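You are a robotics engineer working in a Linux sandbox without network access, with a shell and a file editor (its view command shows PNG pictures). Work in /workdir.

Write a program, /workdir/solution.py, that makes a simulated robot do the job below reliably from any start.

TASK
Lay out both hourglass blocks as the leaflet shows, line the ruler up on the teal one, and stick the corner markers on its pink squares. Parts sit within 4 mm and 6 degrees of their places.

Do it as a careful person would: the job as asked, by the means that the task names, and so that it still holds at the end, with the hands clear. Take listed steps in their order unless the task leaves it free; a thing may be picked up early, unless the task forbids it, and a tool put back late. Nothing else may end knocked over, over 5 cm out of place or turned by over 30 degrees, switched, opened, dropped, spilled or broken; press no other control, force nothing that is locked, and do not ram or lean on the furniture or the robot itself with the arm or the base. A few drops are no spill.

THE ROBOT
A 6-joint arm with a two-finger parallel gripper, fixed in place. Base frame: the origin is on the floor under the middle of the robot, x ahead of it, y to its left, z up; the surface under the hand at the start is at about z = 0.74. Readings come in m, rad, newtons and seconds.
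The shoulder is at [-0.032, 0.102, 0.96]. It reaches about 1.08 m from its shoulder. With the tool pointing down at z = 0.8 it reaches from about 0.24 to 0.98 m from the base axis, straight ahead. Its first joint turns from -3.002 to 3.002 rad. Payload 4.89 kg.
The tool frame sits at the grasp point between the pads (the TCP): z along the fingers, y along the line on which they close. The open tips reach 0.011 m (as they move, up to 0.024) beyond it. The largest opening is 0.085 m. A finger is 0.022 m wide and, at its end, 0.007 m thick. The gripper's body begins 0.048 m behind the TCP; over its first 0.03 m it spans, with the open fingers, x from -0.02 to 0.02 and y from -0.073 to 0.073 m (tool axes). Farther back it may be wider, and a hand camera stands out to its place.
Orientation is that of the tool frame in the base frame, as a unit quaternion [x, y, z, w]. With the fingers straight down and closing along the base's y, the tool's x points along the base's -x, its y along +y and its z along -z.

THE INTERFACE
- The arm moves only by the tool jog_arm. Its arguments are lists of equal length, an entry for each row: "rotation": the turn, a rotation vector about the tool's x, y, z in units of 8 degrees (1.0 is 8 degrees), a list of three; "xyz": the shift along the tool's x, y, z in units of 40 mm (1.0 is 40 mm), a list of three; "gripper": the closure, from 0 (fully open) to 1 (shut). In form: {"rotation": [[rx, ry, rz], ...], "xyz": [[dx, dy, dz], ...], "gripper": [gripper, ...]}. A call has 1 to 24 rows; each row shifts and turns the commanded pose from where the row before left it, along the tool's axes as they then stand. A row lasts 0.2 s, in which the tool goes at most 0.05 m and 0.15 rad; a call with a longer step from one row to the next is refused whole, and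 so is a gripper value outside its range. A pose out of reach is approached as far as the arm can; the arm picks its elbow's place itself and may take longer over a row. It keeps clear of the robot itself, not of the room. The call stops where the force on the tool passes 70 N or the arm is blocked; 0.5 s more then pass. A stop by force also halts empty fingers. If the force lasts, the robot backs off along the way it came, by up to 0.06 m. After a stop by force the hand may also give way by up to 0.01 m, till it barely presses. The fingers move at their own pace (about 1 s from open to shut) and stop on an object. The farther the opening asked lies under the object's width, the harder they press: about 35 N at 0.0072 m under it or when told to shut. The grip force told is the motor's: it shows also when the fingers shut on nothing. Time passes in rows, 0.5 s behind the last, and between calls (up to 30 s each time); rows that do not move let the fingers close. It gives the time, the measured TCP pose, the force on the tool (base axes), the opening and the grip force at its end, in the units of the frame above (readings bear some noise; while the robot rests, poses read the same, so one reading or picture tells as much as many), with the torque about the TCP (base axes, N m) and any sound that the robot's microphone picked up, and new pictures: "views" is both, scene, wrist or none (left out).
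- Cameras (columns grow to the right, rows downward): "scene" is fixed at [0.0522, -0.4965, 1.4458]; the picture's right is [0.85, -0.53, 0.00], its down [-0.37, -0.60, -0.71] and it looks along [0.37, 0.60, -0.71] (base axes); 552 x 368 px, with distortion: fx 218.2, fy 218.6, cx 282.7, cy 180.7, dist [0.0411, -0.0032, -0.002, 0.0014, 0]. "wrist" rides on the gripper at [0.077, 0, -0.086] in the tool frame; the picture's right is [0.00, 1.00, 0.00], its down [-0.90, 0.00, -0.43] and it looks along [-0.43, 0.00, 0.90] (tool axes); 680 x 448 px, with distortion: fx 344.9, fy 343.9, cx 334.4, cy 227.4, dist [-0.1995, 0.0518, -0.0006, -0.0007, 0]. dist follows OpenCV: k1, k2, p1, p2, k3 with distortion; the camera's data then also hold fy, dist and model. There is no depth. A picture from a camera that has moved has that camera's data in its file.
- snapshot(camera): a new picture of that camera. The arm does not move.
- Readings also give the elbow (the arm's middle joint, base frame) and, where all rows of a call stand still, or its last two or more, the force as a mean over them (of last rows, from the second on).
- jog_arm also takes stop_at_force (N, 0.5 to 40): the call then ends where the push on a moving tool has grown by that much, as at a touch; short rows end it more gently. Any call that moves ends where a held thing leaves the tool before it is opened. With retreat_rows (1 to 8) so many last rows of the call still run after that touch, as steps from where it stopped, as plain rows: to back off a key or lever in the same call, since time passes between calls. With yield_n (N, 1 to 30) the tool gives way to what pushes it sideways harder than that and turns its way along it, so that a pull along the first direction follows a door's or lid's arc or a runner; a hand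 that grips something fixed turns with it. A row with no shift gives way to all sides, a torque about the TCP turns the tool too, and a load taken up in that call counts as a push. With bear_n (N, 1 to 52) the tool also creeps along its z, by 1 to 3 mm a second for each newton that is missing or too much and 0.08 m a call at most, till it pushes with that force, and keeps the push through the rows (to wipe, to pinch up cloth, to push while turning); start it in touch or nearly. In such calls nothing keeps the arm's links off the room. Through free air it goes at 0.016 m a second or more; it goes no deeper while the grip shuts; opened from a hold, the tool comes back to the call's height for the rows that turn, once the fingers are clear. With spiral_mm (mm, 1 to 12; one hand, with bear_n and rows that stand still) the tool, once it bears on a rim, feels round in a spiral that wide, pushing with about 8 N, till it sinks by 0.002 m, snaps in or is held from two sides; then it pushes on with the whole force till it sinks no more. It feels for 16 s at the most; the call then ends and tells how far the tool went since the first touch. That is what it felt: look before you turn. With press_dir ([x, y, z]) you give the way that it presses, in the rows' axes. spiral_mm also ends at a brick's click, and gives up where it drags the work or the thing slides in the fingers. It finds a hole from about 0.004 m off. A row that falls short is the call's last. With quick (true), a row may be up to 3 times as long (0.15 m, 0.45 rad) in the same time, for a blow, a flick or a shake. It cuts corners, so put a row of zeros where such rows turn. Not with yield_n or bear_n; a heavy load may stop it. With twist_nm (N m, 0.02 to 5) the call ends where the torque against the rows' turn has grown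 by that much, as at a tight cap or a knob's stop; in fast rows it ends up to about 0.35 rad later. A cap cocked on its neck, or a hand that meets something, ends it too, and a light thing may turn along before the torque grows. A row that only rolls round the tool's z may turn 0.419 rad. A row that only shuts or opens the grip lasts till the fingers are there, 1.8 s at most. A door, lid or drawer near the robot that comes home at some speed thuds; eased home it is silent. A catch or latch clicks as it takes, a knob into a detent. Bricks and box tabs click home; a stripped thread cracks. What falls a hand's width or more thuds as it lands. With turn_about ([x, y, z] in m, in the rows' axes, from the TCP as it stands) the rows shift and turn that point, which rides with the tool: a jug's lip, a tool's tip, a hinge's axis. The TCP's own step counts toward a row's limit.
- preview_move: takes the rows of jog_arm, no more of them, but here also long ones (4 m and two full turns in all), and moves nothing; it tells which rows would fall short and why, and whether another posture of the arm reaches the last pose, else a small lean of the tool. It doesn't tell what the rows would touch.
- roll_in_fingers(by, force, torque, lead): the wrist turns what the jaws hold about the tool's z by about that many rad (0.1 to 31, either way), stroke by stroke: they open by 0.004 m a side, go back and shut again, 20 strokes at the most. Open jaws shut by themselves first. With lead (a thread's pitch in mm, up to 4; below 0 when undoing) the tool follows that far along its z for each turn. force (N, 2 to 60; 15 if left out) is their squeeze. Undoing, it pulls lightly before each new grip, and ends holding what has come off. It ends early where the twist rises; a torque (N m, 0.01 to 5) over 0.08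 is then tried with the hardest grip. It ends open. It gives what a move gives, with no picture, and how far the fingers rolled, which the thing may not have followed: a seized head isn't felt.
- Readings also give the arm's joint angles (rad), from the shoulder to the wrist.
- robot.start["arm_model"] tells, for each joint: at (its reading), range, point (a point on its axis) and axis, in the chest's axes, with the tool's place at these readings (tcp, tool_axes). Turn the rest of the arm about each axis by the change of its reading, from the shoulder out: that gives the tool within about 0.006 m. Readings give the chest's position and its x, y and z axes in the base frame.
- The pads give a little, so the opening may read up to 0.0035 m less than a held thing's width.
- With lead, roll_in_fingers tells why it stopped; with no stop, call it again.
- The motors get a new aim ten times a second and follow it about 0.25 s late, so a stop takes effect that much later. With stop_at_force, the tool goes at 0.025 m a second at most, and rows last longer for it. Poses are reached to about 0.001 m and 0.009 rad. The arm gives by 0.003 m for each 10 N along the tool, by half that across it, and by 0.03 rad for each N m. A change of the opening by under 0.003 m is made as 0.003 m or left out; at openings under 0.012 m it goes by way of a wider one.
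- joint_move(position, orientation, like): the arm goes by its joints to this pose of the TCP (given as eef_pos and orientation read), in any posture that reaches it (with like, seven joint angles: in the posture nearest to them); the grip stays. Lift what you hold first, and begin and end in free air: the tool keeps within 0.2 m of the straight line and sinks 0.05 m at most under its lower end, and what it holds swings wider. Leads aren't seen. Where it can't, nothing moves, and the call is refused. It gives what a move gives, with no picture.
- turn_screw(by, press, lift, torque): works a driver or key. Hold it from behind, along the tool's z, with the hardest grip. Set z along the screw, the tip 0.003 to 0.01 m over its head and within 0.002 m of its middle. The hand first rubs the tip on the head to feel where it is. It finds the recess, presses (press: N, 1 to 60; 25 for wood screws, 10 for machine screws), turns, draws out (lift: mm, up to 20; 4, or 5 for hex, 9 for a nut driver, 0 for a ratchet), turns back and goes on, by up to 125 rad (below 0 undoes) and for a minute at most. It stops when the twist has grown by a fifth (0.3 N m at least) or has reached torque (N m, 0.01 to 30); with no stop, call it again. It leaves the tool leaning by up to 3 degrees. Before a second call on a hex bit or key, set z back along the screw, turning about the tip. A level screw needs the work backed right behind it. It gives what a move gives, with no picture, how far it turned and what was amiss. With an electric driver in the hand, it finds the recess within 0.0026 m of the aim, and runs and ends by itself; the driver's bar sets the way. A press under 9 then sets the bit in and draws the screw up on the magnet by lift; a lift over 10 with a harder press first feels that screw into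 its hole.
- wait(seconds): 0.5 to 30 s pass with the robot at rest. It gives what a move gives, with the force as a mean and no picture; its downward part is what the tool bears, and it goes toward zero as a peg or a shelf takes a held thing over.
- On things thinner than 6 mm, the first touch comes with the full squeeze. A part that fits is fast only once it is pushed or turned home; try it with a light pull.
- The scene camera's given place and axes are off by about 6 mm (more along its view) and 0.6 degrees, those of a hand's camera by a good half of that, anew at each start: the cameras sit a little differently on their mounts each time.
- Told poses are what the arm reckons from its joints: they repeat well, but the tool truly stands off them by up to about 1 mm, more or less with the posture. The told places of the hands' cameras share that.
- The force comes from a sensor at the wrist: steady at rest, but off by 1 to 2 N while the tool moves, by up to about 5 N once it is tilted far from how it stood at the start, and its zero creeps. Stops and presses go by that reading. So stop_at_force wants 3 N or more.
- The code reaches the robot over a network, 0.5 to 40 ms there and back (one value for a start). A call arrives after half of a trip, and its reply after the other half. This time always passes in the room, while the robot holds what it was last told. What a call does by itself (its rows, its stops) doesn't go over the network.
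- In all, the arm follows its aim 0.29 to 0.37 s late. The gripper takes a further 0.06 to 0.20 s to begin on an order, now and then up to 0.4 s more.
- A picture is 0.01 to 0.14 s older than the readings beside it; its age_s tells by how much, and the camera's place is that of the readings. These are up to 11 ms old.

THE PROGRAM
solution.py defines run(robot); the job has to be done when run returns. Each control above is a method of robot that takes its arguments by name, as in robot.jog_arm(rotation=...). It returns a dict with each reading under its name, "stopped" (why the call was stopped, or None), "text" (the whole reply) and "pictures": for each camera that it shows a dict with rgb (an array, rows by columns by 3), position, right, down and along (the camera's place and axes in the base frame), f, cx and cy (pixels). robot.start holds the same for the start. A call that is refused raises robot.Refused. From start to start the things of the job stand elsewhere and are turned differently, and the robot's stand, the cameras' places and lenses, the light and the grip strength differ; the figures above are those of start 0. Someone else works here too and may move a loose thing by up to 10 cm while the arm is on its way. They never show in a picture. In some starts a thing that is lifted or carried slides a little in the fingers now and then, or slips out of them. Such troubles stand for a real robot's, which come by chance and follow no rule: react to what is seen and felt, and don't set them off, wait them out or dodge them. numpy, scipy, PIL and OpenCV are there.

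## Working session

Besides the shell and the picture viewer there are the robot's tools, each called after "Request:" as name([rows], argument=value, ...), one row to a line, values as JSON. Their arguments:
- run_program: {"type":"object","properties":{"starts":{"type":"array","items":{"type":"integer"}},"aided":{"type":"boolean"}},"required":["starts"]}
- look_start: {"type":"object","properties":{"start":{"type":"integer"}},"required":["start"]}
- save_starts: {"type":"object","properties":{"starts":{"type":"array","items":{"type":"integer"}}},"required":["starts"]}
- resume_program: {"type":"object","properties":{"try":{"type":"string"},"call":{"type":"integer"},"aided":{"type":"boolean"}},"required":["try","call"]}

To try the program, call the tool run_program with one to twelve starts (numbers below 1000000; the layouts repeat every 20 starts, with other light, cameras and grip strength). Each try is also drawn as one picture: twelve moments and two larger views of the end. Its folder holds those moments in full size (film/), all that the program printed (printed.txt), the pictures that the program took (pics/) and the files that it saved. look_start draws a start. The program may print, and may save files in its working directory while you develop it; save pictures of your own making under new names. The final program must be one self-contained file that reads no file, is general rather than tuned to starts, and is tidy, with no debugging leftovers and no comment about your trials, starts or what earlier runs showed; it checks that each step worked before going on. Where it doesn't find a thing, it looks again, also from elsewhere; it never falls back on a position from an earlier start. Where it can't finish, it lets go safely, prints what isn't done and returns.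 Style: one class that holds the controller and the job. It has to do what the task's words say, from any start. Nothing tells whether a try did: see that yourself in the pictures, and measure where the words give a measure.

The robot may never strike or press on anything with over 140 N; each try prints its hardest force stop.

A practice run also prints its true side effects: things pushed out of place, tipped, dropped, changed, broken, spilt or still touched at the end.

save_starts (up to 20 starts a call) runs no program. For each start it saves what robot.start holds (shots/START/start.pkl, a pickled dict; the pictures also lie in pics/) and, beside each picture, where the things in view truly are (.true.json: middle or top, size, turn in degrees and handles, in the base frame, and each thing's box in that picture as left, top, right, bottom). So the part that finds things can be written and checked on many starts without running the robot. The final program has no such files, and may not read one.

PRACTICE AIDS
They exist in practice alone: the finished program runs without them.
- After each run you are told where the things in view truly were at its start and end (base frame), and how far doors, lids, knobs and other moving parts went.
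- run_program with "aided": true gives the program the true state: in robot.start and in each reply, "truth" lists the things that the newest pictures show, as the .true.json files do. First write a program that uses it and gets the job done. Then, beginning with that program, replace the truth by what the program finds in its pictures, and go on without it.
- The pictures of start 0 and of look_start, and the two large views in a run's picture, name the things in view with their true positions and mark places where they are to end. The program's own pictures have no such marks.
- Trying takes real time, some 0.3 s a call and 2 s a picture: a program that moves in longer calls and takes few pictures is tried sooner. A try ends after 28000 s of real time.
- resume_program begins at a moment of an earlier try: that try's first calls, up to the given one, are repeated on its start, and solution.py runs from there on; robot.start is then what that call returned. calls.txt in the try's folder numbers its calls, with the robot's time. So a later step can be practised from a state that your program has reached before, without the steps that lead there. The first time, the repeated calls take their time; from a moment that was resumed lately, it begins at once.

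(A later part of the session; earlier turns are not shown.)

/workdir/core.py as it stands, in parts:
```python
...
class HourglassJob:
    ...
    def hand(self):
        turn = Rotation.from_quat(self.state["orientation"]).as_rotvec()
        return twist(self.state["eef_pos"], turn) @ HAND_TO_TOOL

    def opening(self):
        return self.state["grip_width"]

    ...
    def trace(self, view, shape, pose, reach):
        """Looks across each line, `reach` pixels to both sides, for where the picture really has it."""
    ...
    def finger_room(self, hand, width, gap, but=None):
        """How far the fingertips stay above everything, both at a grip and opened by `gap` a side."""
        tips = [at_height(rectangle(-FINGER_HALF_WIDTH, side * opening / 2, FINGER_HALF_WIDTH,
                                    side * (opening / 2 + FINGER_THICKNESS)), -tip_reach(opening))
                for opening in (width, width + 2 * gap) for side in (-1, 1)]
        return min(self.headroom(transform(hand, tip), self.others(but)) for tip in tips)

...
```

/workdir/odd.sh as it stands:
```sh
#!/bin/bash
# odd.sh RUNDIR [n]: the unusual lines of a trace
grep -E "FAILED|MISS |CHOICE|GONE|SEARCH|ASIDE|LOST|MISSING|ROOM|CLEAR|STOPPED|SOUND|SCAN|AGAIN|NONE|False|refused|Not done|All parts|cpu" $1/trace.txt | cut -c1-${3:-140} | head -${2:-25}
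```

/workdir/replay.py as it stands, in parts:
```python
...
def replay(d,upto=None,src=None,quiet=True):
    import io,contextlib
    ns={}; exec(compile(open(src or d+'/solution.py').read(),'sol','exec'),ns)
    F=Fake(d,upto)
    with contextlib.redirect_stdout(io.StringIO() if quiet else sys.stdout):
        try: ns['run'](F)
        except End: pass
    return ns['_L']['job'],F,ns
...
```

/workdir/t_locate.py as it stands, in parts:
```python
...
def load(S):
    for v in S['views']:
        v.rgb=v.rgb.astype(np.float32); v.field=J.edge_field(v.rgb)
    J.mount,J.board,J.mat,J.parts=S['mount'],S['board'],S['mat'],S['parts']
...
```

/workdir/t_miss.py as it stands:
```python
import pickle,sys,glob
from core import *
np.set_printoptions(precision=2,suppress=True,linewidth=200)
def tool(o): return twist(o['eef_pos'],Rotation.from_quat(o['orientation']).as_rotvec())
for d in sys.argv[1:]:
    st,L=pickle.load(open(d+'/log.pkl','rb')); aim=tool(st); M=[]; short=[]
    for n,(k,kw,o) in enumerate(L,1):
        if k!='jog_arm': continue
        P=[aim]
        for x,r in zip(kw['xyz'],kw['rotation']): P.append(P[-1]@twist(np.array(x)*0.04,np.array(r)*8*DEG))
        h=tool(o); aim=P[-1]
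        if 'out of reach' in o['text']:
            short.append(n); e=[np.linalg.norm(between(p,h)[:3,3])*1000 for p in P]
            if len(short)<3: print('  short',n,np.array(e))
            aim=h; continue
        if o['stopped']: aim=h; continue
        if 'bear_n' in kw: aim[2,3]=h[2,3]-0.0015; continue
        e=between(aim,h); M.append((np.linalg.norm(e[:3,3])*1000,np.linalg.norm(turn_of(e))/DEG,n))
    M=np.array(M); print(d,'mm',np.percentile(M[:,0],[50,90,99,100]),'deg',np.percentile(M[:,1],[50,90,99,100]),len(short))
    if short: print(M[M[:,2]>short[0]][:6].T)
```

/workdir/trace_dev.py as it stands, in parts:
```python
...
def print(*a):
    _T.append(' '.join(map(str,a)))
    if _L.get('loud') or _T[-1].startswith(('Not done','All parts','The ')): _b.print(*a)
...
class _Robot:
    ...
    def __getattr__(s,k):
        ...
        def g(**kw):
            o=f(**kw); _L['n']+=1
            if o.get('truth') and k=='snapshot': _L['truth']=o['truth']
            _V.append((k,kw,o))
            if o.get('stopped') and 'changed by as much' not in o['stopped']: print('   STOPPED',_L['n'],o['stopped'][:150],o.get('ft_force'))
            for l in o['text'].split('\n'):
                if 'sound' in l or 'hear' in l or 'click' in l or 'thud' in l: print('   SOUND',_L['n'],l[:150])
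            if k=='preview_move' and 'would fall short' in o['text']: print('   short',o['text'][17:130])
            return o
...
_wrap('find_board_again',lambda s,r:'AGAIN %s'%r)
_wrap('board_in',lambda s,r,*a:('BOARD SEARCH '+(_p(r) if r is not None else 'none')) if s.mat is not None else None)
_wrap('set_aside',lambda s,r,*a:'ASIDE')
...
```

Request:
run_program(starts=[323,330,331,332,333,334,335,336,337,338,339])

```text
start 323: the program ran to its end; ended at 567 s after 438 calls; force stops 0; side effects: none; picture: runs/019_start323/film.png
truly, at the start (base frame, m): gridded layout board middle [0.68, 0.286, 0.756], turned -45.0 degrees; white triangle patch middle [0.536, 0.458, 0.752], turned 45.0 degrees; navy triangle patch middle [0.355, 0.434, 0.752], turned -135.0 degrees; white triangle patch middle [0.873, -0.096, 0.752], turned -75.0 degrees; navy triangle patch middle [0.51, 0.186, 0.752], turned -64.0 degrees; teal triangle patch middle [0.458, 0.649, 0.752], turned 110.0 degrees; white triangle patch middle [0.762, -0.023, 0.752], turned -158.0 degrees; teal triangle patch middle [0.405, 0.277, 0.752], turned 101.0 degrees; white triangle patch middle [0.625, 0.112, 0.752], turned -45.0 degrees; knobbed square ruler middle [0.976, 0.143, 0.761], turned -47.0 degrees; white corner marker middle [0.319, 0.517, 0.752], turned -32.0 degrees; white corner marker middle [0.267, 0.387, 0.748], turned -127.0 degrees; white corner marker middle [0.25, 0.422, 0.752], turned 127.0 degrees
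truly, at the end (base frame, m): gridded layout board middle [0.68, 0.287, 0.756], turned -45.0 degrees; white triangle patch middle [0.753, 0.232, 0.764], turned -135.0 degrees; navy triangle patch middle [0.644, 0.342, 0.764], turned -135.0 degrees; white triangle patch middle [0.712, 0.274, 0.764], turned 45.0 degrees; navy triangle patch middle [0.602, 0.382, 0.764], turned 45.0 degrees; teal triangle patch middle [0.712, 0.232, 0.764], turned 136.0 degrees; white triangle patch middle [0.643, 0.383, 0.764], turned -45.0 degrees; teal triangle patch middle [0.754, 0.273, 0.764], turned -45.0 degrees; white triangle patch middle [0.602, 0.341, 0.764], turned 135.0 degrees; knobbed square ruler middle [0.733, 0.226, 0.781], turned -45.0 degrees; white corner marker middle [0.815, 0.238, 0.775], turned -45.0 degrees; white corner marker middle [0.734, 0.157, 0.775], turned -135.0 degrees; white corner marker middle [0.653, 0.238, 0.775], turned 135.0 degrees; brown project board middle [0.641, 0.248, 0.744], turned -45.0 degrees; hourglass blocks leaflet middle [0.843, 0.471, 0.873], turned -40.0 degrees
All parts are in their places.

start 330: the program ran to its end; ended at 522 s after 419 calls; force stops 0; side effects: none; picture: runs/019_start330/film.png
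truly, at the start (base frame, m): gridded layout board middle [0.68, 0.286, 0.756], turned -45.0 degrees; white triangle patch middle [0.536, 0.458, 0.752], turned 45.0 degrees; navy triangle patch middle [0.355, 0.434, 0.752], turned -135.0 degrees; white triangle patch middle [0.878, -0.104, 0.752], turned 1.0 degrees; navy triangle patch middle [0.483, 0.184, 0.752], turned -77.0 degrees; teal triangle patch middle [0.471, 0.644, 0.752], turned 100.0 degrees; white triangle patch middle [0.71, -0.001, 0.752], turned 58.0 degrees; teal triangle patch middle [0.398, 0.339, 0.752], turned 130.0 degrees; white triangle patch middle [0.585, 0.116, 0.752], turned 30.0 degrees; knobbed square ruler middle [0.969, 0.107, 0.761], turned 27.0 degrees
truly, at the end (base frame, m): gridded layout board middle [0.68, 0.287, 0.756], turned -45.0 degrees; white triangle patch middle [0.753, 0.231, 0.764], turned -135.0 degrees; navy triangle patch middle [0.644, 0.341, 0.764], turned -135.0 degrees; white triangle patch middle [0.644, 0.383, 0.764], turned -45.0 degrees; navy triangle patch middle [0.602, 0.383, 0.764], turned 45.0 degrees; teal triangle patch middle [0.752, 0.274, 0.764], turned -45.0 degrees; white triangle patch middle [0.712, 0.273, 0.764], turned 45.0 degrees; teal triangle patch middle [0.712, 0.231, 0.764], turned 135.0 degrees; white triangle patch middle [0.603, 0.341, 0.764], turned 135.0 degrees; knobbed square ruler middle [0.733, 0.226, 0.781], turned -45.0 degrees; white corner marker middle [0.732, 0.158, 0.775], turned 45.0 degrees; white corner marker middle [0.652, 0.238, 0.775], turned -135.0 degrees; white corner marker middle [0.814, 0.239, 0.775], turned 135.0 degrees; brown project board middle [0.641, 0.248, 0.744], turned -45.0 degrees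; hourglass blocks leaflet middle [0.805, 0.52, 0.873], turned -50.0 degrees
All parts are in their places.

start 331: the program ran to its end; ended at 510 s after 404 calls; force stops 0; side effects: none; picture: runs/019_start331/film.png
truly, at the start (base frame, m): gridded layout board middle [0.604, 0.223, 0.756], turned -44.0 degrees; white triangle patch middle [0.458, 0.394, 0.752], turned 46.0 degrees; navy triangle patch middle [0.372, 0.567, 0.752], turned -149.0 degrees; white triangle patch middle [0.738, -0.17, 0.752], turned -153.0 degrees; navy triangle patch middle [0.376, 0.163, 0.752], turned -120.0 degrees; teal triangle patch middle [0.392, 0.458, 0.752], turned 46.0 degrees; white triangle patch middle [0.649, -0.08, 0.752], turned 3.0 degrees; teal triangle patch middle [0.335, 0.331, 0.752], turned -61.0 degrees; white triangle patch middle [0.51, 0.0, 0.749], turned -79.0 degrees; knobbed square ruler middle [0.906, 0.032, 0.761], turned -172.0 degrees; white corner marker middle [0.299, 0.264, 0.752], turned -12.0 degrees; white corner marker middle [0.208, 0.376, 0.752], turned -147.0 degrees; white corner marker middle [0.524, 0.438, 0.752], turned 142.0 degrees; brown project board middle [0.566, 0.184, 0.744], turned -44.0 degrees; hourglass blocks leaflet middle [0.74, 0.417, 0.873], turned -45.0 degrees
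truly, at the end (base frame, m): gridded layout board middle [0.604, 0.224, 0.756], turned -44.0 degrees; white triangle patch middle [0.637, 0.21, 0.764], turned 45.0 degrees; navy triangle patch middle [0.568, 0.277, 0.764], turned -134.0 degrees; white triangle patch middle [0.679, 0.169, 0.764], turned -134.0 degrees; navy triangle patch middle [0.526, 0.318, 0.764], turned 46.0 degrees; teal triangle patch middle [0.637, 0.169, 0.764], turned 136.0 degrees; white triangle patch middle [0.567, 0.319, 0.764], turned -45.0 degrees; teal triangle patch middle [0.677, 0.211, 0.764], turned -44.0 degrees; white triangle patch middle [0.526, 0.277, 0.764], turned 136.0 degrees; knobbed square ruler middle [0.658, 0.162, 0.781], turned -44.0 degrees; white corner marker middle [0.658, 0.095, 0.775], turned -134.0 degrees; white corner marker middle [0.737, 0.177, 0.775], turned -134.0 degrees; white corner marker middle [0.576, 0.174, 0.775], turned 136.0 degrees; brown project board middle [0.566, 0.184, 0.744], turned -44.0 degrees; hourglass blocks leaflet middle [0.74, 0.417, 0.873], turned -45.0 degrees
All parts are in their places.

start 332: the program ran to its end; ended at 508 s after 392 calls; force stops 0; side effects: none; picture: runs/019_start332/film.png
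truly, at the start (base frame, m): gridded layout board middle [0.578, 0.246, 0.756], turned -45.0 degrees; white triangle patch middle [0.435, 0.418, 0.752], turned 45.0 degrees; navy triangle patch middle [0.201, 0.368, 0.752], turned -35.0 degrees; white triangle patch middle [0.732, -0.133, 0.752], turned 163.0 degrees; navy triangle patch middle [0.418, 0.159, 0.752], turned -27.0 degrees; teal triangle patch middle [0.37, 0.485, 0.752], turned 45.0 degrees; white triangle patch middle [0.618, -0.049, 0.752], turned 135.0 degrees; teal triangle patch middle [0.32, 0.329, 0.752], turned -135.0 degrees; white triangle patch middle [0.522, 0.047, 0.752], turned 108.0 degrees; knobbed square ruler middle [0.832, 0.054, 0.761], turned 36.0 degrees; white corner marker middle [0.265, 0.387, 0.752], turned 136.0 degrees; white corner marker middle [0.237, 0.49, 0.752], turned 172.0 degrees; white corner marker middle [0.342, 0.586, 0.752], turned -131.0 degrees; hourglass blocks leaflet middle [0.712, 0.458, 0.873], turned -48.0 degrees
truly, at the end (base frame, m): gridded layout board middle [0.579, 0.247, 0.756], turned -45.0 degrees; white triangle patch middle [0.652, 0.191, 0.764], turned -135.0 degrees; navy triangle patch middle [0.501, 0.343, 0.764], turned 45.0 degrees; white triangle patch middle [0.543, 0.343, 0.764], turned -45.0 degrees; navy triangle patch middle [0.543, 0.302, 0.764], turned -135.0 degrees; teal triangle patch middle [0.652, 0.232, 0.764], turned -45.0 degrees; white triangle patch middle [0.502, 0.301, 0.764], turned 135.0 degrees; teal triangle patch middle [0.611, 0.191, 0.764], turned 135.0 degrees; white triangle patch middle [0.611, 0.233, 0.764], turned 45.0 degrees; knobbed square ruler middle [0.632, 0.185, 0.781], turned -45.0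 degrees; white corner marker middle [0.712, 0.197, 0.775], turned 135.0 degrees; white corner marker middle [0.631, 0.117, 0.775], turned 45.0 degrees; white corner marker middle [0.55, 0.199, 0.775], turned -136.0 degrees; brown project board middle [0.539, 0.207, 0.744], turned -45.0 degrees; hourglass blocks leaflet middle [0.712, 0.458, 0.873], turned -48.0 degrees
All parts are in their places.

start 333: the program ran to its end; ended at 514 s after 395 calls; force stops 0; side effects: none; picture: runs/019_start333/film.png
truly, at the start (base frame, m): gridded layout board middle [0.655, 0.245, 0.756], turned -46.0 degrees; white triangle patch middle [0.513, 0.419, 0.752], turned 44.0 degrees; navy triangle patch middle [0.248, 0.38, 0.752], turned -85.0 degrees; white triangle patch middle [0.763, -0.121, 0.752], turned 14.0 degrees; navy triangle patch middle [0.487, 0.186, 0.752], turned -46.0 degrees; teal triangle patch middle [0.447, 0.485, 0.752], turned 44.0 degrees; white triangle patch middle [0.665, -0.029, 0.752], turned 14.0 degrees; teal triangle patch middle [0.397, 0.33, 0.752], turned -136.0 degrees; white triangle patch middle [0.563, 0.078, 0.752], turned -63.0 degrees; knobbed square ruler middle [0.913, -0.001, 0.761], turned -46.0 degrees; white corner marker middle [0.435, 0.276, 0.752], turned 118.0 degrees; white corner marker middle [0.315, 0.486, 0.752], turned -11.0 degrees; white corner marker middle [0.339, 0.271, 0.752], turned -4.0 degrees
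truly, at the end (base frame, m): gridded layout board middle [0.655, 0.246, 0.756], turned -46.0 degrees; white triangle patch middle [0.728, 0.189, 0.764], turned -136.0 degrees; navy triangle patch middle [0.619, 0.301, 0.764], turned -136.0 degrees; white triangle patch middle [0.619, 0.343, 0.764], turned -46.0 degrees; navy triangle patch middle [0.578, 0.343, 0.764], turned 45.0 degrees; teal triangle patch middle [0.728, 0.231, 0.764], turned -45.0 degrees; white triangle patch middle [0.578, 0.301, 0.764], turned 134.0 degrees; teal triangle patch middle [0.686, 0.19, 0.764], turned 135.0 degrees; white triangle patch middle [0.688, 0.232, 0.764], turned 44.0 degrees; knobbed square ruler middle [0.707, 0.184, 0.781], turned -46.0 degrees; white corner marker middle [0.788, 0.196, 0.775], turned 134.0 degrees; white corner marker middle [0.625, 0.198, 0.775], turned -46.0 degrees; white corner marker middle [0.707, 0.116, 0.775], turned -46.0 degrees; brown project board middle [0.615, 0.207, 0.744], turned -46.0 degrees; hourglass blocks leaflet middle [0.795, 0.462, 0.873], turned -44.0 degrees
All parts are in their places.

start 334: the program ran to its end; ended at 508 s after 396 calls; force stops 0; side effects: none; picture: runs/019_start334/film.png
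truly, at the start (base frame, m): gridded layout board middle [0.609, 0.286, 0.756], turned -45.0 degrees; white triangle patch middle [0.465, 0.458, 0.752], turned 45.0 degrees; navy triangle patch middle [0.284, 0.434, 0.752], turned -135.0 degrees; white triangle patch middle [0.787, -0.076, 0.752], turned -10.0 degrees; navy triangle patch middle [0.402, 0.242, 0.752], turned -134.0 degrees; teal triangle patch middle [0.383, 0.588, 0.752], turned 161.0 degrees; white triangle patch middle [0.69, 0.043, 0.752], turned -116.0 degrees; teal triangle patch middle [0.35, 0.368, 0.752], turned -135.0 degrees; white triangle patch middle [0.535, 0.092, 0.752], turned -69.0 degrees; knobbed square ruler middle [0.92, 0.088, 0.761], turned -175.0 degrees; white corner marker middle [0.297, 0.542, 0.752], turned -25.0 degrees; white corner marker middle [0.188, 0.455, 0.752], turned -116.0 degrees; white corner marker middle [0.188, 0.398, 0.749], turned 40.0 degrees; brown project board middle [0.57, 0.247, 0.744], turned -45.0 degrees
truly, at the end (base frame, m): gridded layout board middle [0.609, 0.287, 0.756], turned -45.0 degrees; white triangle patch middle [0.682, 0.232, 0.764], turned -135.0 degrees; navy triangle patch middle [0.531, 0.382, 0.764], turned 46.0 degrees; white triangle patch middle [0.573, 0.383, 0.764], turned -45.0 degrees; navy triangle patch middle [0.573, 0.341, 0.764], turned -135.0 degrees; teal triangle patch middle [0.642, 0.232, 0.764], turned 135.0 degrees; white triangle patch middle [0.532, 0.341, 0.764], turned 135.0 degrees; teal triangle patch middle [0.682, 0.274, 0.764], turned -45.0 degrees; white triangle patch middle [0.641, 0.273, 0.764], turned 45.0 degrees; knobbed square ruler middle [0.662, 0.225, 0.781], turned -45.0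 degrees; white corner marker middle [0.662, 0.157, 0.775], turned -45.0 degrees; white corner marker middle [0.742, 0.238, 0.775], turned -135.0 degrees; white corner marker middle [0.58, 0.238, 0.775], turned 45.0 degrees; brown project board middle [0.57, 0.248, 0.744], turned -45.0 degrees; hourglass blocks leaflet middle [0.8, 0.461, 0.873], turned -34.0 degrees
All parts are in their places.

start 335: the program ran to its end; ended at 550 s after 414 calls; force stops 0; side effects: none; picture: runs/019_start335/film.png
truly, at the start (base frame, m): gridded layout board middle [0.624, 0.341, 0.756], turned -44.0 degrees; white triangle patch middle [0.478, 0.512, 0.752], turned 46.0 degrees; navy triangle patch middle [0.29, 0.538, 0.752], turned 134.0 degrees; white triangle patch middle [0.739, -0.029, 0.752], turned 144.0 degrees; navy triangle patch middle [0.492, 0.231, 0.752], turned 52.0 degrees; teal triangle patch middle [0.362, 0.63, 0.752], turned -22.0 degrees; white triangle patch middle [0.776, 0.172, 0.752], turned -130.0 degrees; teal triangle patch middle [0.334, 0.385, 0.752], turned -112.0 degrees; white triangle patch middle [0.603, 0.149, 0.752], turned -58.0 degrees; knobbed square ruler middle [0.931, 0.133, 0.761], turned 131.0 degrees; white corner marker middle [0.436, 0.673, 0.75], turned -16.0 degrees; white corner marker middle [0.479, 0.629, 0.75], turned 74.0 degrees; white corner marker middle [0.195, 0.501, 0.752], turned 124.0 degrees
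truly, at the end (base frame, m): gridded layout board middle [0.624, 0.342, 0.756], turned -44.0 degrees; white triangle patch middle [0.656, 0.329, 0.764], turned 45.0 degrees; navy triangle patch middle [0.587, 0.396, 0.764], turned -134.0 degrees; white triangle patch middle [0.586, 0.438, 0.764], turned -44.0 degrees; navy triangle patch middle [0.545, 0.437, 0.764], turned 46.0 degrees; teal triangle patch middle [0.657, 0.287, 0.764], turned 136.0 degrees; white triangle patch middle [0.545, 0.395, 0.764], turned 136.0 degrees; teal triangle patch middle [0.697, 0.329, 0.764], turned -45.0 degrees; white triangle patch middle [0.697, 0.287, 0.764], turned -134.0 degrees; knobbed square ruler middle [0.677, 0.281, 0.781], turned -45.0 degrees; white corner marker middle [0.759, 0.294, 0.775], turned -45.0 degrees; white corner marker middle [0.596, 0.292, 0.775], turned 45.0 degrees; white corner marker middle [0.677, 0.213, 0.775], turned 135.0 degrees; brown project board middle [0.585, 0.302, 0.744], turned -44.0 degrees; hourglass blocks leaflet middle [0.83, 0.477, 0.873], turned -42.0 degrees
All parts are in their places.

start 336: the program ran to its end; ended at 506 s after 396 calls; force stops 0; side effects: none; picture: runs/019_start336/film.png
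truly, at the start (base frame, m): gridded layout board middle [0.68, 0.216, 0.756], turned -45.0 degrees; white triangle patch middle [0.434, 0.557, 0.752], turned -177.0 degrees; navy triangle patch middle [0.355, 0.363, 0.752], turned -135.0 degrees; white triangle patch middle [0.809, -0.154, 0.752], turned -107.0 degrees; navy triangle patch middle [0.527, 0.144, 0.752], turned 45.0 degrees; teal triangle patch middle [0.47, 0.453, 0.752], turned 45.0 degrees; white triangle patch middle [0.722, -0.091, 0.752], turned 53.0 degrees; teal triangle patch middle [0.425, 0.221, 0.752], turned 166.0 degrees; white triangle patch middle [0.608, 0.035, 0.752], turned 170.0 degrees; knobbed square ruler middle [0.894, 0.02, 0.761], turned -45.0 degrees; white corner marker middle [0.257, 0.345, 0.752], turned -91.0 degrees; white corner marker middle [0.367, 0.285, 0.752], turned 23.0 degrees; white corner marker middle [0.536, 0.513, 0.749], turned -74.0 degrees; brown project board middle [0.641, 0.177, 0.744], turned -45.0 degrees; hourglass blocks leaflet middle [0.903, 0.361, 0.873], turned -40.0 degrees
truly, at the end (base frame, m): gridded layout board middle [0.68, 0.216, 0.756], turned -45.0 degrees; white triangle patch middle [0.753, 0.161, 0.764], turned -135.0 degrees; navy triangle patch middle [0.644, 0.27, 0.764], turned -136.0 degrees; white triangle patch middle [0.602, 0.271, 0.764], turned 135.0 degrees; navy triangle patch middle [0.602, 0.312, 0.764], turned 45.0 degrees; teal triangle patch middle [0.753, 0.202, 0.764], turned -45.0 degrees; white triangle patch middle [0.644, 0.312, 0.764], turned -45.0 degrees; teal triangle patch middle [0.712, 0.161, 0.764], turned 135.0 degrees; white triangle patch middle [0.712, 0.202, 0.764], turned 45.0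 degrees; knobbed square ruler middle [0.732, 0.155, 0.781], turned -44.0 degrees; white corner marker middle [0.733, 0.086, 0.775], turned -134.0 degrees; white corner marker middle [0.812, 0.169, 0.775], turned 46.0 degrees; white corner marker middle [0.65, 0.166, 0.775], turned -44.0 degrees; brown project board middle [0.641, 0.177, 0.744], turned -45.0 degrees; hourglass blocks leaflet middle [0.903, 0.361, 0.873], turned -40.0 degrees
All parts are in their places.

start 337: the program ran to its end; ended at 521 s after 404 calls; force stops 0; side effects: none; picture: runs/019_start337/film.png
truly, at the start (base frame, m): gridded layout board middle [0.609, 0.286, 0.756], turned -45.0 degrees; white triangle patch middle [0.427, 0.49, 0.752], turned -143.0 degrees; navy triangle patch middle [0.231, 0.448, 0.752], turned -18.0 degrees; white triangle patch middle [0.734, -0.108, 0.752], turned -67.0 degrees; navy triangle patch middle [0.436, 0.199, 0.752], turned -21.0 degrees; teal triangle patch middle [0.392, 0.625, 0.752], turned 62.0 degrees; white triangle patch middle [0.649, -0.021, 0.752], turned -128.0 degrees; teal triangle patch middle [0.35, 0.368, 0.752], turned -135.0 degrees; white triangle patch middle [0.541, 0.117, 0.752], turned 33.0 degrees; knobbed square ruler middle [0.876, 0.016, 0.761], turned -107.0 degrees; white corner marker middle [0.391, 0.327, 0.752], turned -141.0 degrees; white corner marker middle [0.281, 0.564, 0.749], turned 141.0 degrees; white corner marker middle [0.294, 0.523, 0.752], turned 31.0 degrees
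truly, at the end (base frame, m): gridded layout board middle [0.609, 0.287, 0.756], turned -45.0 degrees; white triangle patch middle [0.682, 0.232, 0.764], turned -135.0 degrees; navy triangle patch middle [0.531, 0.382, 0.764], turned 45.0 degrees; white triangle patch middle [0.573, 0.382, 0.764], turned -45.0 degrees; navy triangle patch middle [0.573, 0.34, 0.764], turned -135.0 degrees; teal triangle patch middle [0.682, 0.273, 0.764], turned -45.0 degrees; white triangle patch middle [0.531, 0.341, 0.764], turned 135.0 degrees; teal triangle patch middle [0.641, 0.231, 0.764], turned 135.0 degrees; white triangle patch middle [0.641, 0.273, 0.764], turned 45.0 degrees; knobbed square ruler middle [0.662, 0.225, 0.781], turned -45.0 degrees; white corner marker middle [0.662, 0.157, 0.775], turned -135.0 degrees; white corner marker middle [0.58, 0.237, 0.775], turned 45.0 degrees; white corner marker middle [0.743, 0.238, 0.775], turned 45.0 degrees; brown project board middle [0.57, 0.248, 0.744], turned -45.0 degrees; hourglass blocks leaflet middle [0.731, 0.498, 0.873], turned -47.0 degrees
All parts are in their places.

start 338: the program ran to its end; ended at 492 s after 382 calls; force stops 0; side effects: none; picture: runs/019_start338/film.png
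truly, at the start (base frame, m): gridded layout board middle [0.506, 0.328, 0.756], turned -45.0 degrees; white triangle patch middle [0.361, 0.499, 0.752], turned 45.0 degrees; navy triangle patch middle [0.072, 0.456, 0.752], turned -32.0 degrees; white triangle patch middle [0.724, -0.045, 0.753], turned -160.0 degrees; navy triangle patch middle [0.321, 0.201, 0.75], turned -84.0 degrees; teal triangle patch middle [0.315, 0.663, 0.752], turned 143.0 degrees; white triangle patch middle [0.53, 0.029, 0.752], turned 94.0 degrees; teal triangle patch middle [0.247, 0.409, 0.752], turned -135.0 degrees; white triangle patch middle [0.429, 0.118, 0.752], turned -39.0 degrees; knobbed square ruler middle [0.795, 0.121, 0.761], turned 45.0 degrees; white corner marker middle [0.26, 0.521, 0.752], turned 69.0 degrees; white corner marker middle [0.278, 0.32, 0.752], turned 140.0 degrees; white corner marker middle [0.164, 0.5, 0.752], turned -77.0 degrees; brown project board middle [0.467, 0.289, 0.744], turned -45.0 degrees
truly, at the end (base frame, m): gridded layout board middle [0.506, 0.328, 0.756], turned -45.0 degrees; white triangle patch middle [0.469, 0.424, 0.764], turned -45.0 degrees; navy triangle patch middle [0.47, 0.382, 0.764], turned -135.0 degrees; white triangle patch middle [0.429, 0.381, 0.764], turned 135.0 degrees; navy triangle patch middle [0.428, 0.424, 0.764], turned 46.0 degrees; teal triangle patch middle [0.538, 0.273, 0.764], turned 135.0 degrees; white triangle patch middle [0.538, 0.314, 0.764], turned 45.0 degrees; teal triangle patch middle [0.58, 0.315, 0.764], turned -45.0 degrees; white triangle patch middle [0.579, 0.274, 0.764], turned -135.0 degrees; knobbed square ruler middle [0.559, 0.267, 0.781], turned -45.0 degrees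; white corner marker middle [0.639, 0.28, 0.775], turned 45.0 degrees; white corner marker middle [0.478, 0.279, 0.775], turned 135.0 degrees; white corner marker middle [0.559, 0.2, 0.775], turned -136.0 degrees; brown project board middle [0.467, 0.289, 0.744], turned -45.0 degrees; hourglass blocks leaflet middle [0.638, 0.531, 0.873], turned -48.0 degrees
All parts are in their places.

start 339: the program ran to its end; ended at 519 s after 384 calls; force stops 0; side effects: none; picture: runs/019_start339/film.png
truly, at the start (base frame, m): gridded layout board middle [0.644, 0.251, 0.756], turned -45.0 degrees; white triangle patch middle [0.5, 0.423, 0.752], turned 45.0 degrees; navy triangle patch middle [0.279, 0.345, 0.752], turned 30.0 degrees; white triangle patch middle [0.83, -0.143, 0.752], turned -97.0 degrees; navy triangle patch middle [0.415, 0.215, 0.752], turned 92.0 degrees; teal triangle patch middle [0.435, 0.489, 0.752], turned 45.0 degrees; white triangle patch middle [0.651, -0.046, 0.752], turned 24.0 degrees; teal triangle patch middle [0.386, 0.333, 0.752], turned -135.0 degrees; white triangle patch middle [0.505, 0.077, 0.749], turned -93.0 degrees; knobbed square ruler middle [0.938, 0.008, 0.761], turned -180.0 degrees; white corner marker middle [0.433, 0.577, 0.752], turned 136.0 degrees; white corner marker middle [0.317, 0.498, 0.752], turned -123.0 degrees; white corner marker middle [0.533, 0.519, 0.749], turned -87.0 degrees; brown project board middle [0.605, 0.212, 0.744], turned -45.0 degrees
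truly, at the end (base frame, m): gridded layout board middle [0.644, 0.252, 0.756], turned -45.0 degrees; white triangle patch middle [0.718, 0.196, 0.764], turned -135.0 degrees; navy triangle patch middle [0.567, 0.347, 0.764], turned 45.0 degrees; white triangle patch middle [0.567, 0.306, 0.764], turned 135.0 degrees; navy triangle patch middle [0.608, 0.306, 0.764], turned -135.0 degrees; teal triangle patch middle [0.718, 0.238, 0.764], turned -45.0 degrees; white triangle patch middle [0.608, 0.348, 0.764], turned -45.0 degrees; teal triangle patch middle [0.676, 0.196, 0.764], turned 135.0 degrees; white triangle patch middle [0.676, 0.238, 0.764], turned 45.0 degrees; knobbed square ruler middle [0.697, 0.19, 0.781], turned -44.0 degrees; white corner marker middle [0.777, 0.204, 0.775], turned 136.0 degrees; white corner marker middle [0.699, 0.121, 0.775], turned 136.0 degrees; white corner marker middle [0.615, 0.2, 0.775], turned -134.0 degrees; brown project board middle [0.605, 0.212, 0.744], turned -45.0 degrees; hourglass blocks leaflet middle [0.834, 0.415, 0.873], turned -35.0 degrees
All parts are in their places.
```

```bash
cd /workdir; for d in runs/019_*; do echo == $d; ./odd.sh $d 12 100 | grep -v -E "All parts|^cpu"; done; python3 t_miss.py runs/019_* | cut -c1-90
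```

```text
== runs/019_start323
  21 #18 board_in BOARD SEARCH (680.4 286.5 752.7 y-45.0 t0.0)
  21 #18 board_in BOARD SEARCH (682.4 288.7 753.4 y-45.0 t0.0)
  21 #18 board_in BOARD SEARCH (678.4 288.5 753.2 y-44.9 t0.0)
  21 #18 board_in BOARD SEARCH (679.6 287.4 752.6 y-45.0 t0.0)
  21 #18 board_in BOARD SEARCH (679.5 286.2 752.8 y-45.1 t0.0)
  21 #18 board_in BOARD SEARCH (682.0 285.1 753.4 y-45.1 t0.0)
   STOPPED 268 stopped in row 4: the held thing left the tool; the commanded pose is now the measure
 359 #268 pick FAILED (457.8 649.4 748.0 y109.8 t0.0) w 50.3
 364 #271 scan SCAN p-r[311,108,0] w-m[-419,-92,0] w-m[-401,-210,-1] w-m[-363,-220,0] t-p[-413,100,0
 411 #320 first_in_reach CHOICE turn 90 lean -20 gap 8 off 0 w 22
   STOPPED 353 stopped in row 13: the held thing left the tool; the commanded pose is now the measur
 460 #353 hover FAILED
== runs/019_start330
  20 #18 board_in BOARD SEARCH (671.4 284.1 767.3 y-44.7 t0.0)
  20 #18 board_in BOARD SEARCH (671.4 283.0 765.7 y-45.0 t0.0)
  20 #18 board_in BOARD SEARCH (676.2 283.5 768.9 y-45.0 t0.0)
  20 #18 board_in BOARD SEARCH (679.4 280.4 768.9 y-45.0 t0.0)
  20 #18 board_in BOARD SEARCH (677.7 291.2 768.7 y-45.0 t0.0)
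  20 #18 board_in BOARD SEARCH (671.7 286.9 767.3 y-45.1 t0.0)
  85 #66 follow MISS [0.9 1.  3.3]
  86 #69 follow MISS [1.  0.8 3.6]
  94 #77 follow MISS [1.5 0.3 3.5]
 396 #323 first_in_reach CHOICE turn 0 lean -15 gap 8 off 0 w 22
== runs/019_start331
  20 #18 board_in BOARD SEARCH (602.9 222.1 755.2 y-44.0 t0.0)
  20 #18 board_in BOARD SEARCH (603.8 223.5 755.2 y-44.0 t0.0)
  20 #18 board_in BOARD SEARCH (601.2 223.0 755.7 y-44.0 t0.0)
  20 #18 board_in BOARD SEARCH (605.6 222.0 755.8 y-44.0 t0.0)
  20 #18 board_in BOARD SEARCH (601.5 224.8 755.6 y-44.0 t0.0)
  20 #18 board_in BOARD SEARCH (603.7 220.9 756.3 y-43.9 t0.0)
 165 #133 first_in_reach CHOICE turn 180 lean 8 gap 8 off 0 w 55
 406 #319 pick FAILED (297.9 264.3 748.3 y-11.2 t0.0) w 34.8
 442 #348 sight white marker GONE
 446 #351 scan SCAN w-m[-206,102,-1] w-m[-311,-143,-1]
== runs/019_start332
  20 #18 board_in BOARD SEARCH (578.4 242.0 762.3 y-45.4 t0.0)
  20 #18 board_in BOARD SEARCH (577.9 241.5 760.8 y-45.4 t0.0)
  20 #18 board_in BOARD SEARCH (578.3 241.8 761.2 y-45.4 t0.0)
  20 #18 board_in BOARD SEARCH (582.5 245.4 762.1 y-45.4 t0.0)
  20 #18 board_in BOARD SEARCH (574.4 245.8 762.0 y-45.3 t0.0)
  20 #18 board_in BOARD SEARCH (577.9 242.7 762.6 y-45.4 t0.0)
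== runs/019_start333
  21 #18 board_in BOARD SEARCH (649.2 246.2 765.9 y-45.1 t0.0)
  21 #18 board_in BOARD SEARCH (648.3 244.2 765.4 y-45.1 t0.0)
  21 #18 board_in BOARD SEARCH (652.1 244.6 768.1 y-45.2 t0.0)
  21 #18 board_in BOARD SEARCH (653.3 240.9 767.0 y-45.2 t0.0)
  21 #18 board_in BOARD SEARCH (654.9 250.3 767.0 y-45.2 t0.0)
  21 #18 board_in BOARD SEARCH (648.6 247.4 765.2 y-45.2 t0.0)
== runs/019_start334
  20 #18 board_in BOARD SEARCH (611.8 291.1 760.8 y-44.5 t0.0)
  20 #18 board_in BOARD SEARCH (611.0 290.5 762.1 y-44.4 t0.0)
  20 #18 board_in BOARD SEARCH (611.4 290.7 760.5 y-44.6 t0.0)
  20 #18 board_in BOARD SEARCH (605.3 288.5 760.0 y-44.6 t0.0)
  20 #18 board_in BOARD SEARCH (614.2 285.4 760.0 y-44.5 t0.0)
  20 #18 board_in BOARD SEARCH (611.0 290.7 759.2 y-44.5 t0.0)
== runs/019_start335
  21 #18 board_in BOARD SEARCH (626.4 342.0 763.1 y-44.1 t0.0)
  21 #18 board_in BOARD SEARCH (625.5 342.2 762.9 y-44.2 t0.0)
  21 #18 board_in BOARD SEARCH (626.6 342.7 761.5 y-44.2 t0.0)
  21 #18 board_in BOARD SEARCH (622.8 344.1 762.1 y-44.2 t0.0)
  21 #18 board_in BOARD SEARCH (625.8 339.6 762.3 y-44.2 t0.0)
  21 #18 board_in BOARD SEARCH (625.4 343.7 762.4 y-44.2 t0.0)
 429 #325 first_in_reach CHOICE turn 90 lean -6 gap 8 off 0 w 19
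 493 #371 first_in_reach CHOICE turn 68 lean -31 gap 8 off 0 w 25
 516 #385 set_aside ASIDE
 520 #392 first_in_reach CHOICE turn 0 lean 5 gap 8 off 0 w 19
== runs/019_start336
  20 #18 board_in BOARD SEARCH (684.8 214.8 757.4 y-45.4 t0.0)
  20 #18 board_in BOARD SEARCH (685.3 216.3 758.7 y-45.4 t0.0)
  20 #18 board_in BOARD SEARCH (683.2 215.9 756.3 y-45.2 t0.0)
  20 #18 board_in BOARD SEARCH (681.0 220.4 757.2 y-45.4 t0.0)
  20 #18 board_in BOARD SEARCH (680.0 211.2 757.2 y-45.4 t0.0)
  20 #18 board_in BOARD SEARCH (685.1 215.3 758.4 y-45.4 t0.0)
 473 #370 first_in_reach CHOICE turn 0 lean -19 gap 8 off 0 w 19
== runs/019_start337
  20 #18 board_in BOARD SEARCH (608.8 288.4 759.0 y-45.1 t0.0)
  20 #18 board_in BOARD SEARCH (609.5 287.4 759.1 y-45.1 t0.0)
  20 #18 board_in BOARD SEARCH (609.5 287.3 758.8 y-45.1 t0.0)
  20 #18 board_in BOARD SEARCH (607.6 288.3 758.9 y-45.1 t0.0)
  20 #18 board_in BOARD SEARCH (608.9 285.1 759.0 y-45.1 t0.0)
  20 #18 board_in BOARD SEARCH (609.7 286.9 758.9 y-45.1 t0.0)
   STOPPED 75 stopped in row 3: the held thing left the tool; the commanded pose is now the measured
  99 #75 lower LOST
 107 #81 scan SCAN t-p[-239,-126,-3] w-p[71,-167,-2] w-p[-271,15,-2] w-p[245,-188,2] n-p[-60,-185,0]
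 110 #84 scan SCAN t-p[-239,-126,-3] w-p[71,-167,-2] w-p[-271,15,-2] w-p[245,-188,2] n-p[-60,-185,0]
 347 #267 pick FAILED (349.2 368.5 747.4 y-135.1 t0.0) w 71.2
 350 #273 sight teal patch GONE
== runs/019_start338
  19 #18 board_in BOARD SEARCH (504.4 326.2 765.8 y-45.3 t0.0)
  19 #18 board_in BOARD SEARCH (502.8 324.3 764.2 y-45.3 t0.0)
  19 #18 board_in BOARD SEARCH (505.8 324.8 765.8 y-45.4 t0.0)
  19 #18 board_in BOARD SEARCH (506.8 324.6 765.6 y-45.3 t0.0)
  19 #18 board_in BOARD SEARCH (505.1 328.8 765.9 y-45.3 t0.0)
  19 #18 board_in BOARD SEARCH (502.9 327.0 765.0 y-45.2 t0.0)
  41 #34 first_in_reach CHOICE turn 0 lean -10 gap 8 off 0 w 55
== runs/019_start339
  21 #18 board_in BOARD SEARCH (644.5 253.8 761.0 y-45.1 t0.0)
  21 #18 board_in BOARD SEARCH (644.6 253.0 762.0 y-45.1 t0.0)
  21 #18 board_in BOARD SEARCH (645.8 253.2 761.7 y-45.1 t0.0)
  21 #18 board_in BOARD SEARCH (641.5 251.5 761.2 y-45.1 t0.0)
  21 #18 board_in BOARD SEARCH (648.0 250.5 761.0 y-45.2 t0.0)
  21 #18 board_in BOARD SEARCH (644.6 254.2 759.9 y-45.1 t0.0)
 213 #161 first_in_reach CHOICE turn 0 lean -10 gap 8 off 0 w 55
 490 #362 first_in_reach CHOICE turn 45 lean -19 gap 4 off -7 w 27
runs/019_start323 mm [0.67 1.35 1.7  1.88] deg [0.23 0.33 0.47 0.51] 0
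runs/019_start330 mm [1.   2.03 3.57 3.81] deg [0.26 0.43 0.57 0.63] 0
runs/019_start331 mm [0.69 1.25 1.76 2.23] deg [0.24 0.37 0.49 0.51] 0
runs/019_start332 mm [0.61 1.22 1.95 2.14] deg [0.19 0.34 0.46 0.5 ] 0
runs/019_start333 mm [0.87 1.77 2.17 2.31] deg [0.26 0.42 0.54 0.63] 0
runs/019_start334 mm [0.76 1.31 1.61 1.82] deg [0.22 0.35 0.49 0.55] 0
runs/019_start335 mm [0.67 1.23 1.76 1.81] deg [0.23 0.42 0.65 0.65] 0
runs/019_start336 mm [0.7  1.37 1.99 2.06] deg [0.22 0.4  0.51 0.67] 0
runs/019_start337 mm [0.67 1.08 1.66 2.12] deg [0.23 0.34 0.42 0.5 ] 0
runs/019_start338 mm [0.56 1.15 1.89 2.06] deg [0.25 0.38 0.51 0.58] 0
runs/019_start339 mm [0.56 1.11 1.44 1.62] deg [0.2  0.33 0.48 0.51] 0
```

View /workdir/runs/019_start339/film.png

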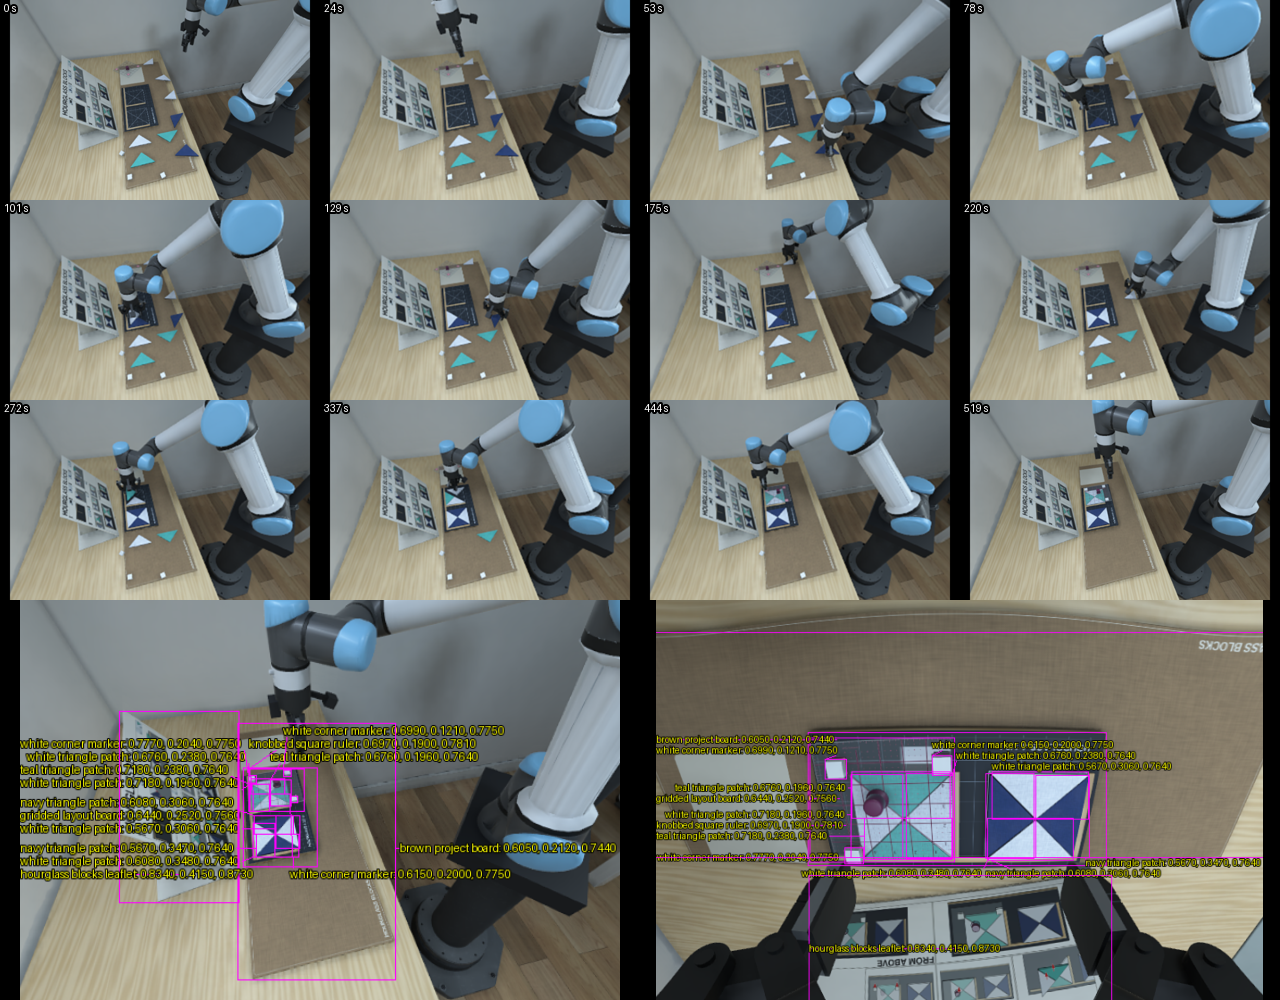

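```bash
cd /workdir && sed -i "s/if s.mat is not None else None)/if s.parts else None)/" trace_dev.py; python3 - <<'E'
import glob,re,numpy as np
np.set_printoptions(precision=1,suppress=True,linewidth=200)
first={k:[] for k in range(12)}; last={k:[] for k in range(12)}
for d in sorted(glob.glob('runs/01[4-9]_*')):
    f={};l={}
    for line in open(d+'/trace.txt'):
        if ' inspect ' in line:
            for m in re.finditer(r'(\d+):(\S+),(\S+),(\S+)',line):
                k=int(m[1]); v=list(map(float,m.groups()[1:]))
                if np.hypot(*v[:2])<8: f.setdefault(k,v)
                l[k]=v
    for k in f: first[k].append(f[k]); last[k].append(l[k])
for k in range(12):
    for n,D in (('first',first),('last',last)):
        A=np.array(D[k]); print(k,n,'mean',A.mean(0),'sd',A.std(0),'dist',np.percentile(np.hypot(A[:,0],A[:,1]),[50,90,100]),'yaw',np.percentile(abs(A[:,2]),[50,90,100]),end=' | ' if n=='first' else '\n')
E
grep -E "ruler|inspect" runs/019_start339/trace.txt | tail -7 | cut -c1-200
```

```text
0 first mean [-0.1 -0.1  0. ] sd [0.2 0.7 0.2] dist [0.6 0.9 2.4] yaw [0.1 0.2 0.6] | 0 last mean [-0.1 -0.1 -0. ] sd [0.3 0.8 0.2] dist [0.7 1.5 1.9] yaw [0.1 0.4 0.7]
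1 first mean [-0.5 -0.1 -0.1] sd [0.4 0.3 0.2] dist [0.6 1.  1.3] yaw [0.1 0.3 0.5] | 1 last mean [-0.6 -0.  -0.1] sd [0.4 0.3 0.2] dist [0.7 1.1 1.3] yaw [0.1 0.3 0.5]
2 first mean [-0.5  0.3 -0.1] sd [0.4 0.6 0.3] dist [0.8 1.2 1.4] yaw [0.1 0.5 0.7] | 2 last mean [-0.6 -0.  -0. ] sd [0.5 0.7 0.3] dist [1.  1.4 1.8] yaw [0.1 0.4 0.8]
3 first mean [-0.1 -0.2  0. ] sd [0.3 0.4 0.2] dist [0.4 0.8 1.5] yaw [0.1 0.3 0.4] | 3 last mean [-0.2 -0.2  0. ] sd [0.3 0.4 0.2] dist [0.5 0.8 1.5] yaw [0.1 0.3 0.5]
4 first mean [-0.2  0.5  0. ] sd [0.4 0.3 0.2] dist [0.7 0.9 1.2] yaw [0.2 0.4 0.5] | 4 last mean [-0.3  0.2  0.1] sd [0.3 0.2 0.2] dist [0.5 0.8 1. ] yaw [0.1 0.3 0.4]
5 first mean [-0.7 -0.2 -0.1] sd [0.7 0.3 0.2] dist [1.  1.5 1.6] yaw [0.2 0.4 0.5] | 5 last mean [-0.6 -0.3 -0.1] sd [0.8 0.4 0.2] dist [1.1 1.5 1.9] yaw [0.2 0.4 0.6]
6 first mean [-0.3 -0.3 -0.1] sd [0.4 0.4 0.2] dist [0.7 0.9 1.3] yaw [0.2 0.3 0.5] | 6 last mean [-0.1  0.2 -0.1] sd [0.4 0.3 0.2] dist [0.4 0.7 0.9] yaw [0.1 0.4 0.5]
7 first mean [ 0.2 -0.   0.1] sd [0.7 0.3 0.3] dist [0.6 1.1 1.5] yaw [0.2 0.4 1. ] | 7 last mean [ 0.1 -0.   0.1] sd [0.7 0.3 0.3] dist [0.5 1.1 1.8] yaw [0.2 0.4 1.1]
8 first mean [-0.1 -0.  -0. ] sd [0.5 0.5 0.2] dist [0.7 1.  1.1] yaw [0.2 0.3 0.4] | 8 last mean [-0.1  0.1  0.1] sd [0.5 0.5 0.3] dist [0.6 1.  1.2] yaw [0.1 0.3 1.3]
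9 first mean [-0.4 -0.2  0. ] sd [0.5 0.5 0.3] dist [0.8 1.1 1.6] yaw [0.2 0.6 0.7] | 9 last mean [-0.4 -0.2  0.1] sd [0.5 0.5 0.3] dist [0.7 1.1 1.7] yaw [0.2 0.5 0.7]
10 first mean [-0.3  0.4 -0.6] sd [0.5 0.8 3.5] dist [0.6 1.3 4.7] yaw [ 0.2  0.7 22.2] | 10 last mean [-0.3  0.2 -0. ] sd [0.4 0.5 0.4] dist [0.6 1.1 1.7] yaw [0.2 0.6 1.2]
11 first mean [-0.2 -0.1  0.1] sd [0.6 0.5 0.9] dist [0.7 1.5 1.7] yaw [0.2 0.9 4.2] | 11 last mean [-0.2 -0.1 -0. ] sd [0.6 0.6 0.6] dist [0.7 1.4 1.7] yaw [0.2 0.8 3. ]
 393 #292 sight pink ruler (937.8 7.2 747.4 y-179.6 t0.0)
 418 #308 inspect 4:-0.2,0.1,0.3 5:-1.4,0.1,0.1 6:0.1,0.2,-0.2 7:-0.2,-0.3,0.2 8:0.0,-0.1,-0.1 B(644.7 251.3 759.4 y-45.1 t0.0)
 451 #332 inspect 4:-0.2,0.1,0.3 5:-1.4,0.1,0.1 6:0.1,0.2,-0.2 7:-0.2,-0.3,0.2 8:-0.0,-0.1,-0.0 9:-0.0,-0.9,-0.4 B(644.6 251.2 759.4 y-45.1 t0.0)
 484 #355 inspect 4:-0.2,0.1,0.3 5:-1.4,0.1,0.1 6:0.1,0.2,-0.2 7:-0.2,-0.3,0.2 8:0.0,-0.0,-0.0 9:0.0,-0.8,0.0 10:0.4,0.5,-0.2 B(644.5 251.0 759.4 y-45.1 t0.0)
 514 #377 inspect 4:-0.2,0.1,0.3 5:-1.4,0.1,0.1 6:0.1,0.2,-0.2 7:-0.2,-0.3,0.2 8:0.0,-0.6,1.3 9:-0.0,-0.9,-0.3 10:0.3,0.4,0.1 11:-0.6,1.5,0.1 B(644.5 251.2 759.4 y-45.1 t0.0)
 515 #380 inspect 0:0.4,0.5,0.0 1:-0.4,0.5,0.1 2:-0.3,-0.7,-0.1 3:-0.5,-0.1,-0.0 B(644.7 250.9 759.4 y-45.1 t0.0)
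 517 #383 inspect 4:-0.2,0.1,0.3 5:-1.4,0.1,0.1 6:0.1,0.2,-0.2 7:-0.2,-0.3,0.2 8:0.0,-0.6,1.3 9:-0.0,-0.9,0.2 10:0.3,0.4,0.1 11:-0.6,1.5,0.4 B(644.7 251.1 759.4 y-45.1 t0.0)
```

```bash
cd /workdir && awk '$1>=486' runs/019_start339/trace.txt | grep -v inspect | cut -c1-150 | head -8; python3 - <<'E'
from replay import *
import pickle
st,L=pickle.load(open('runs/019_start339/log.pkl','rb'))
for n in range(368,376):
    k,kw,o=L[n-1]
    if k=='jog_arm': print(n,len(kw['xyz']),o['eef_pos'],o['ft_force'],o['grip_width'],(o['stopped'] or '')[:40])
    else: print(n,k)
J,F,ns=replay('runs/019_start339',371)
print(J.held and ns['_p'](J.held.in_hand), J.finger_room(J.hand(),J.opening(),0.0025)*1000)
E
```

```text
   short  row 1, 2, 3 (row 1: joint 3 at its end (1 is at the shoulder); short by 0.005 m and 0.017 rad; no clear posture 
   short  row 4 (row 4: joint 3 at its end (1 is at the shoulder); short by 0.061 m and 0.157 rad; no clear posture reache
   short  row 2, 3 (row 2: joint 3 at its end (1 is at the shoulder); short by 0.006 m and 0.035 rad; no clear posture rea
   short  row 2, 3 (row 2: joint 3 at its end (1 is at the shoulder); short by 0.02 m and 0.14 rad; no clear posture reach
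 490 #361 sight white marker (533.2 517.3 743.3 y1.1 t19.0)
 490 #362 first_in_reach CHOICE turn 45 lean -19 gap 4 off -7 w 27
 501 #368 pick True (533.2 517.5 743.0 y1.1 t19.4) w 27.0 in hand (6.4 -0.0 -29.4 y44.9 t19.1)
 504 #370 see_held True (6.3 -0.0 -29.5 y44.9 t19.1) sup 1.00
368 4 [0.5286, 0.513, 0.7971] [0.3, 0.1, -0.2] 0.027 
369 12 [0.6008, 0.2019, 0.8201] [0.2, 0.4, 0.7] 0.027 
370 snapshot
371 3 [0.6012, 0.2014, 0.8067] [0.3, -0.2, 0.1] 0.027 
372 8 [0.6012, 0.2012, 0.7957] [0.6, 0.2, 1.4] 0.027 stopped in row 8: the force on the tool 
373 1 [0.6011, 0.2012, 0.7959] [0.1, -0.2, 0.7] 0.0323 
374 5 [0.601, 0.2011, 0.8257] [0.2, -0.5, -0.5] 0.0323 
375 preview_move
(6.3 -0.0 -29.5 y44.9 t19.1) 10.39866671349654
```

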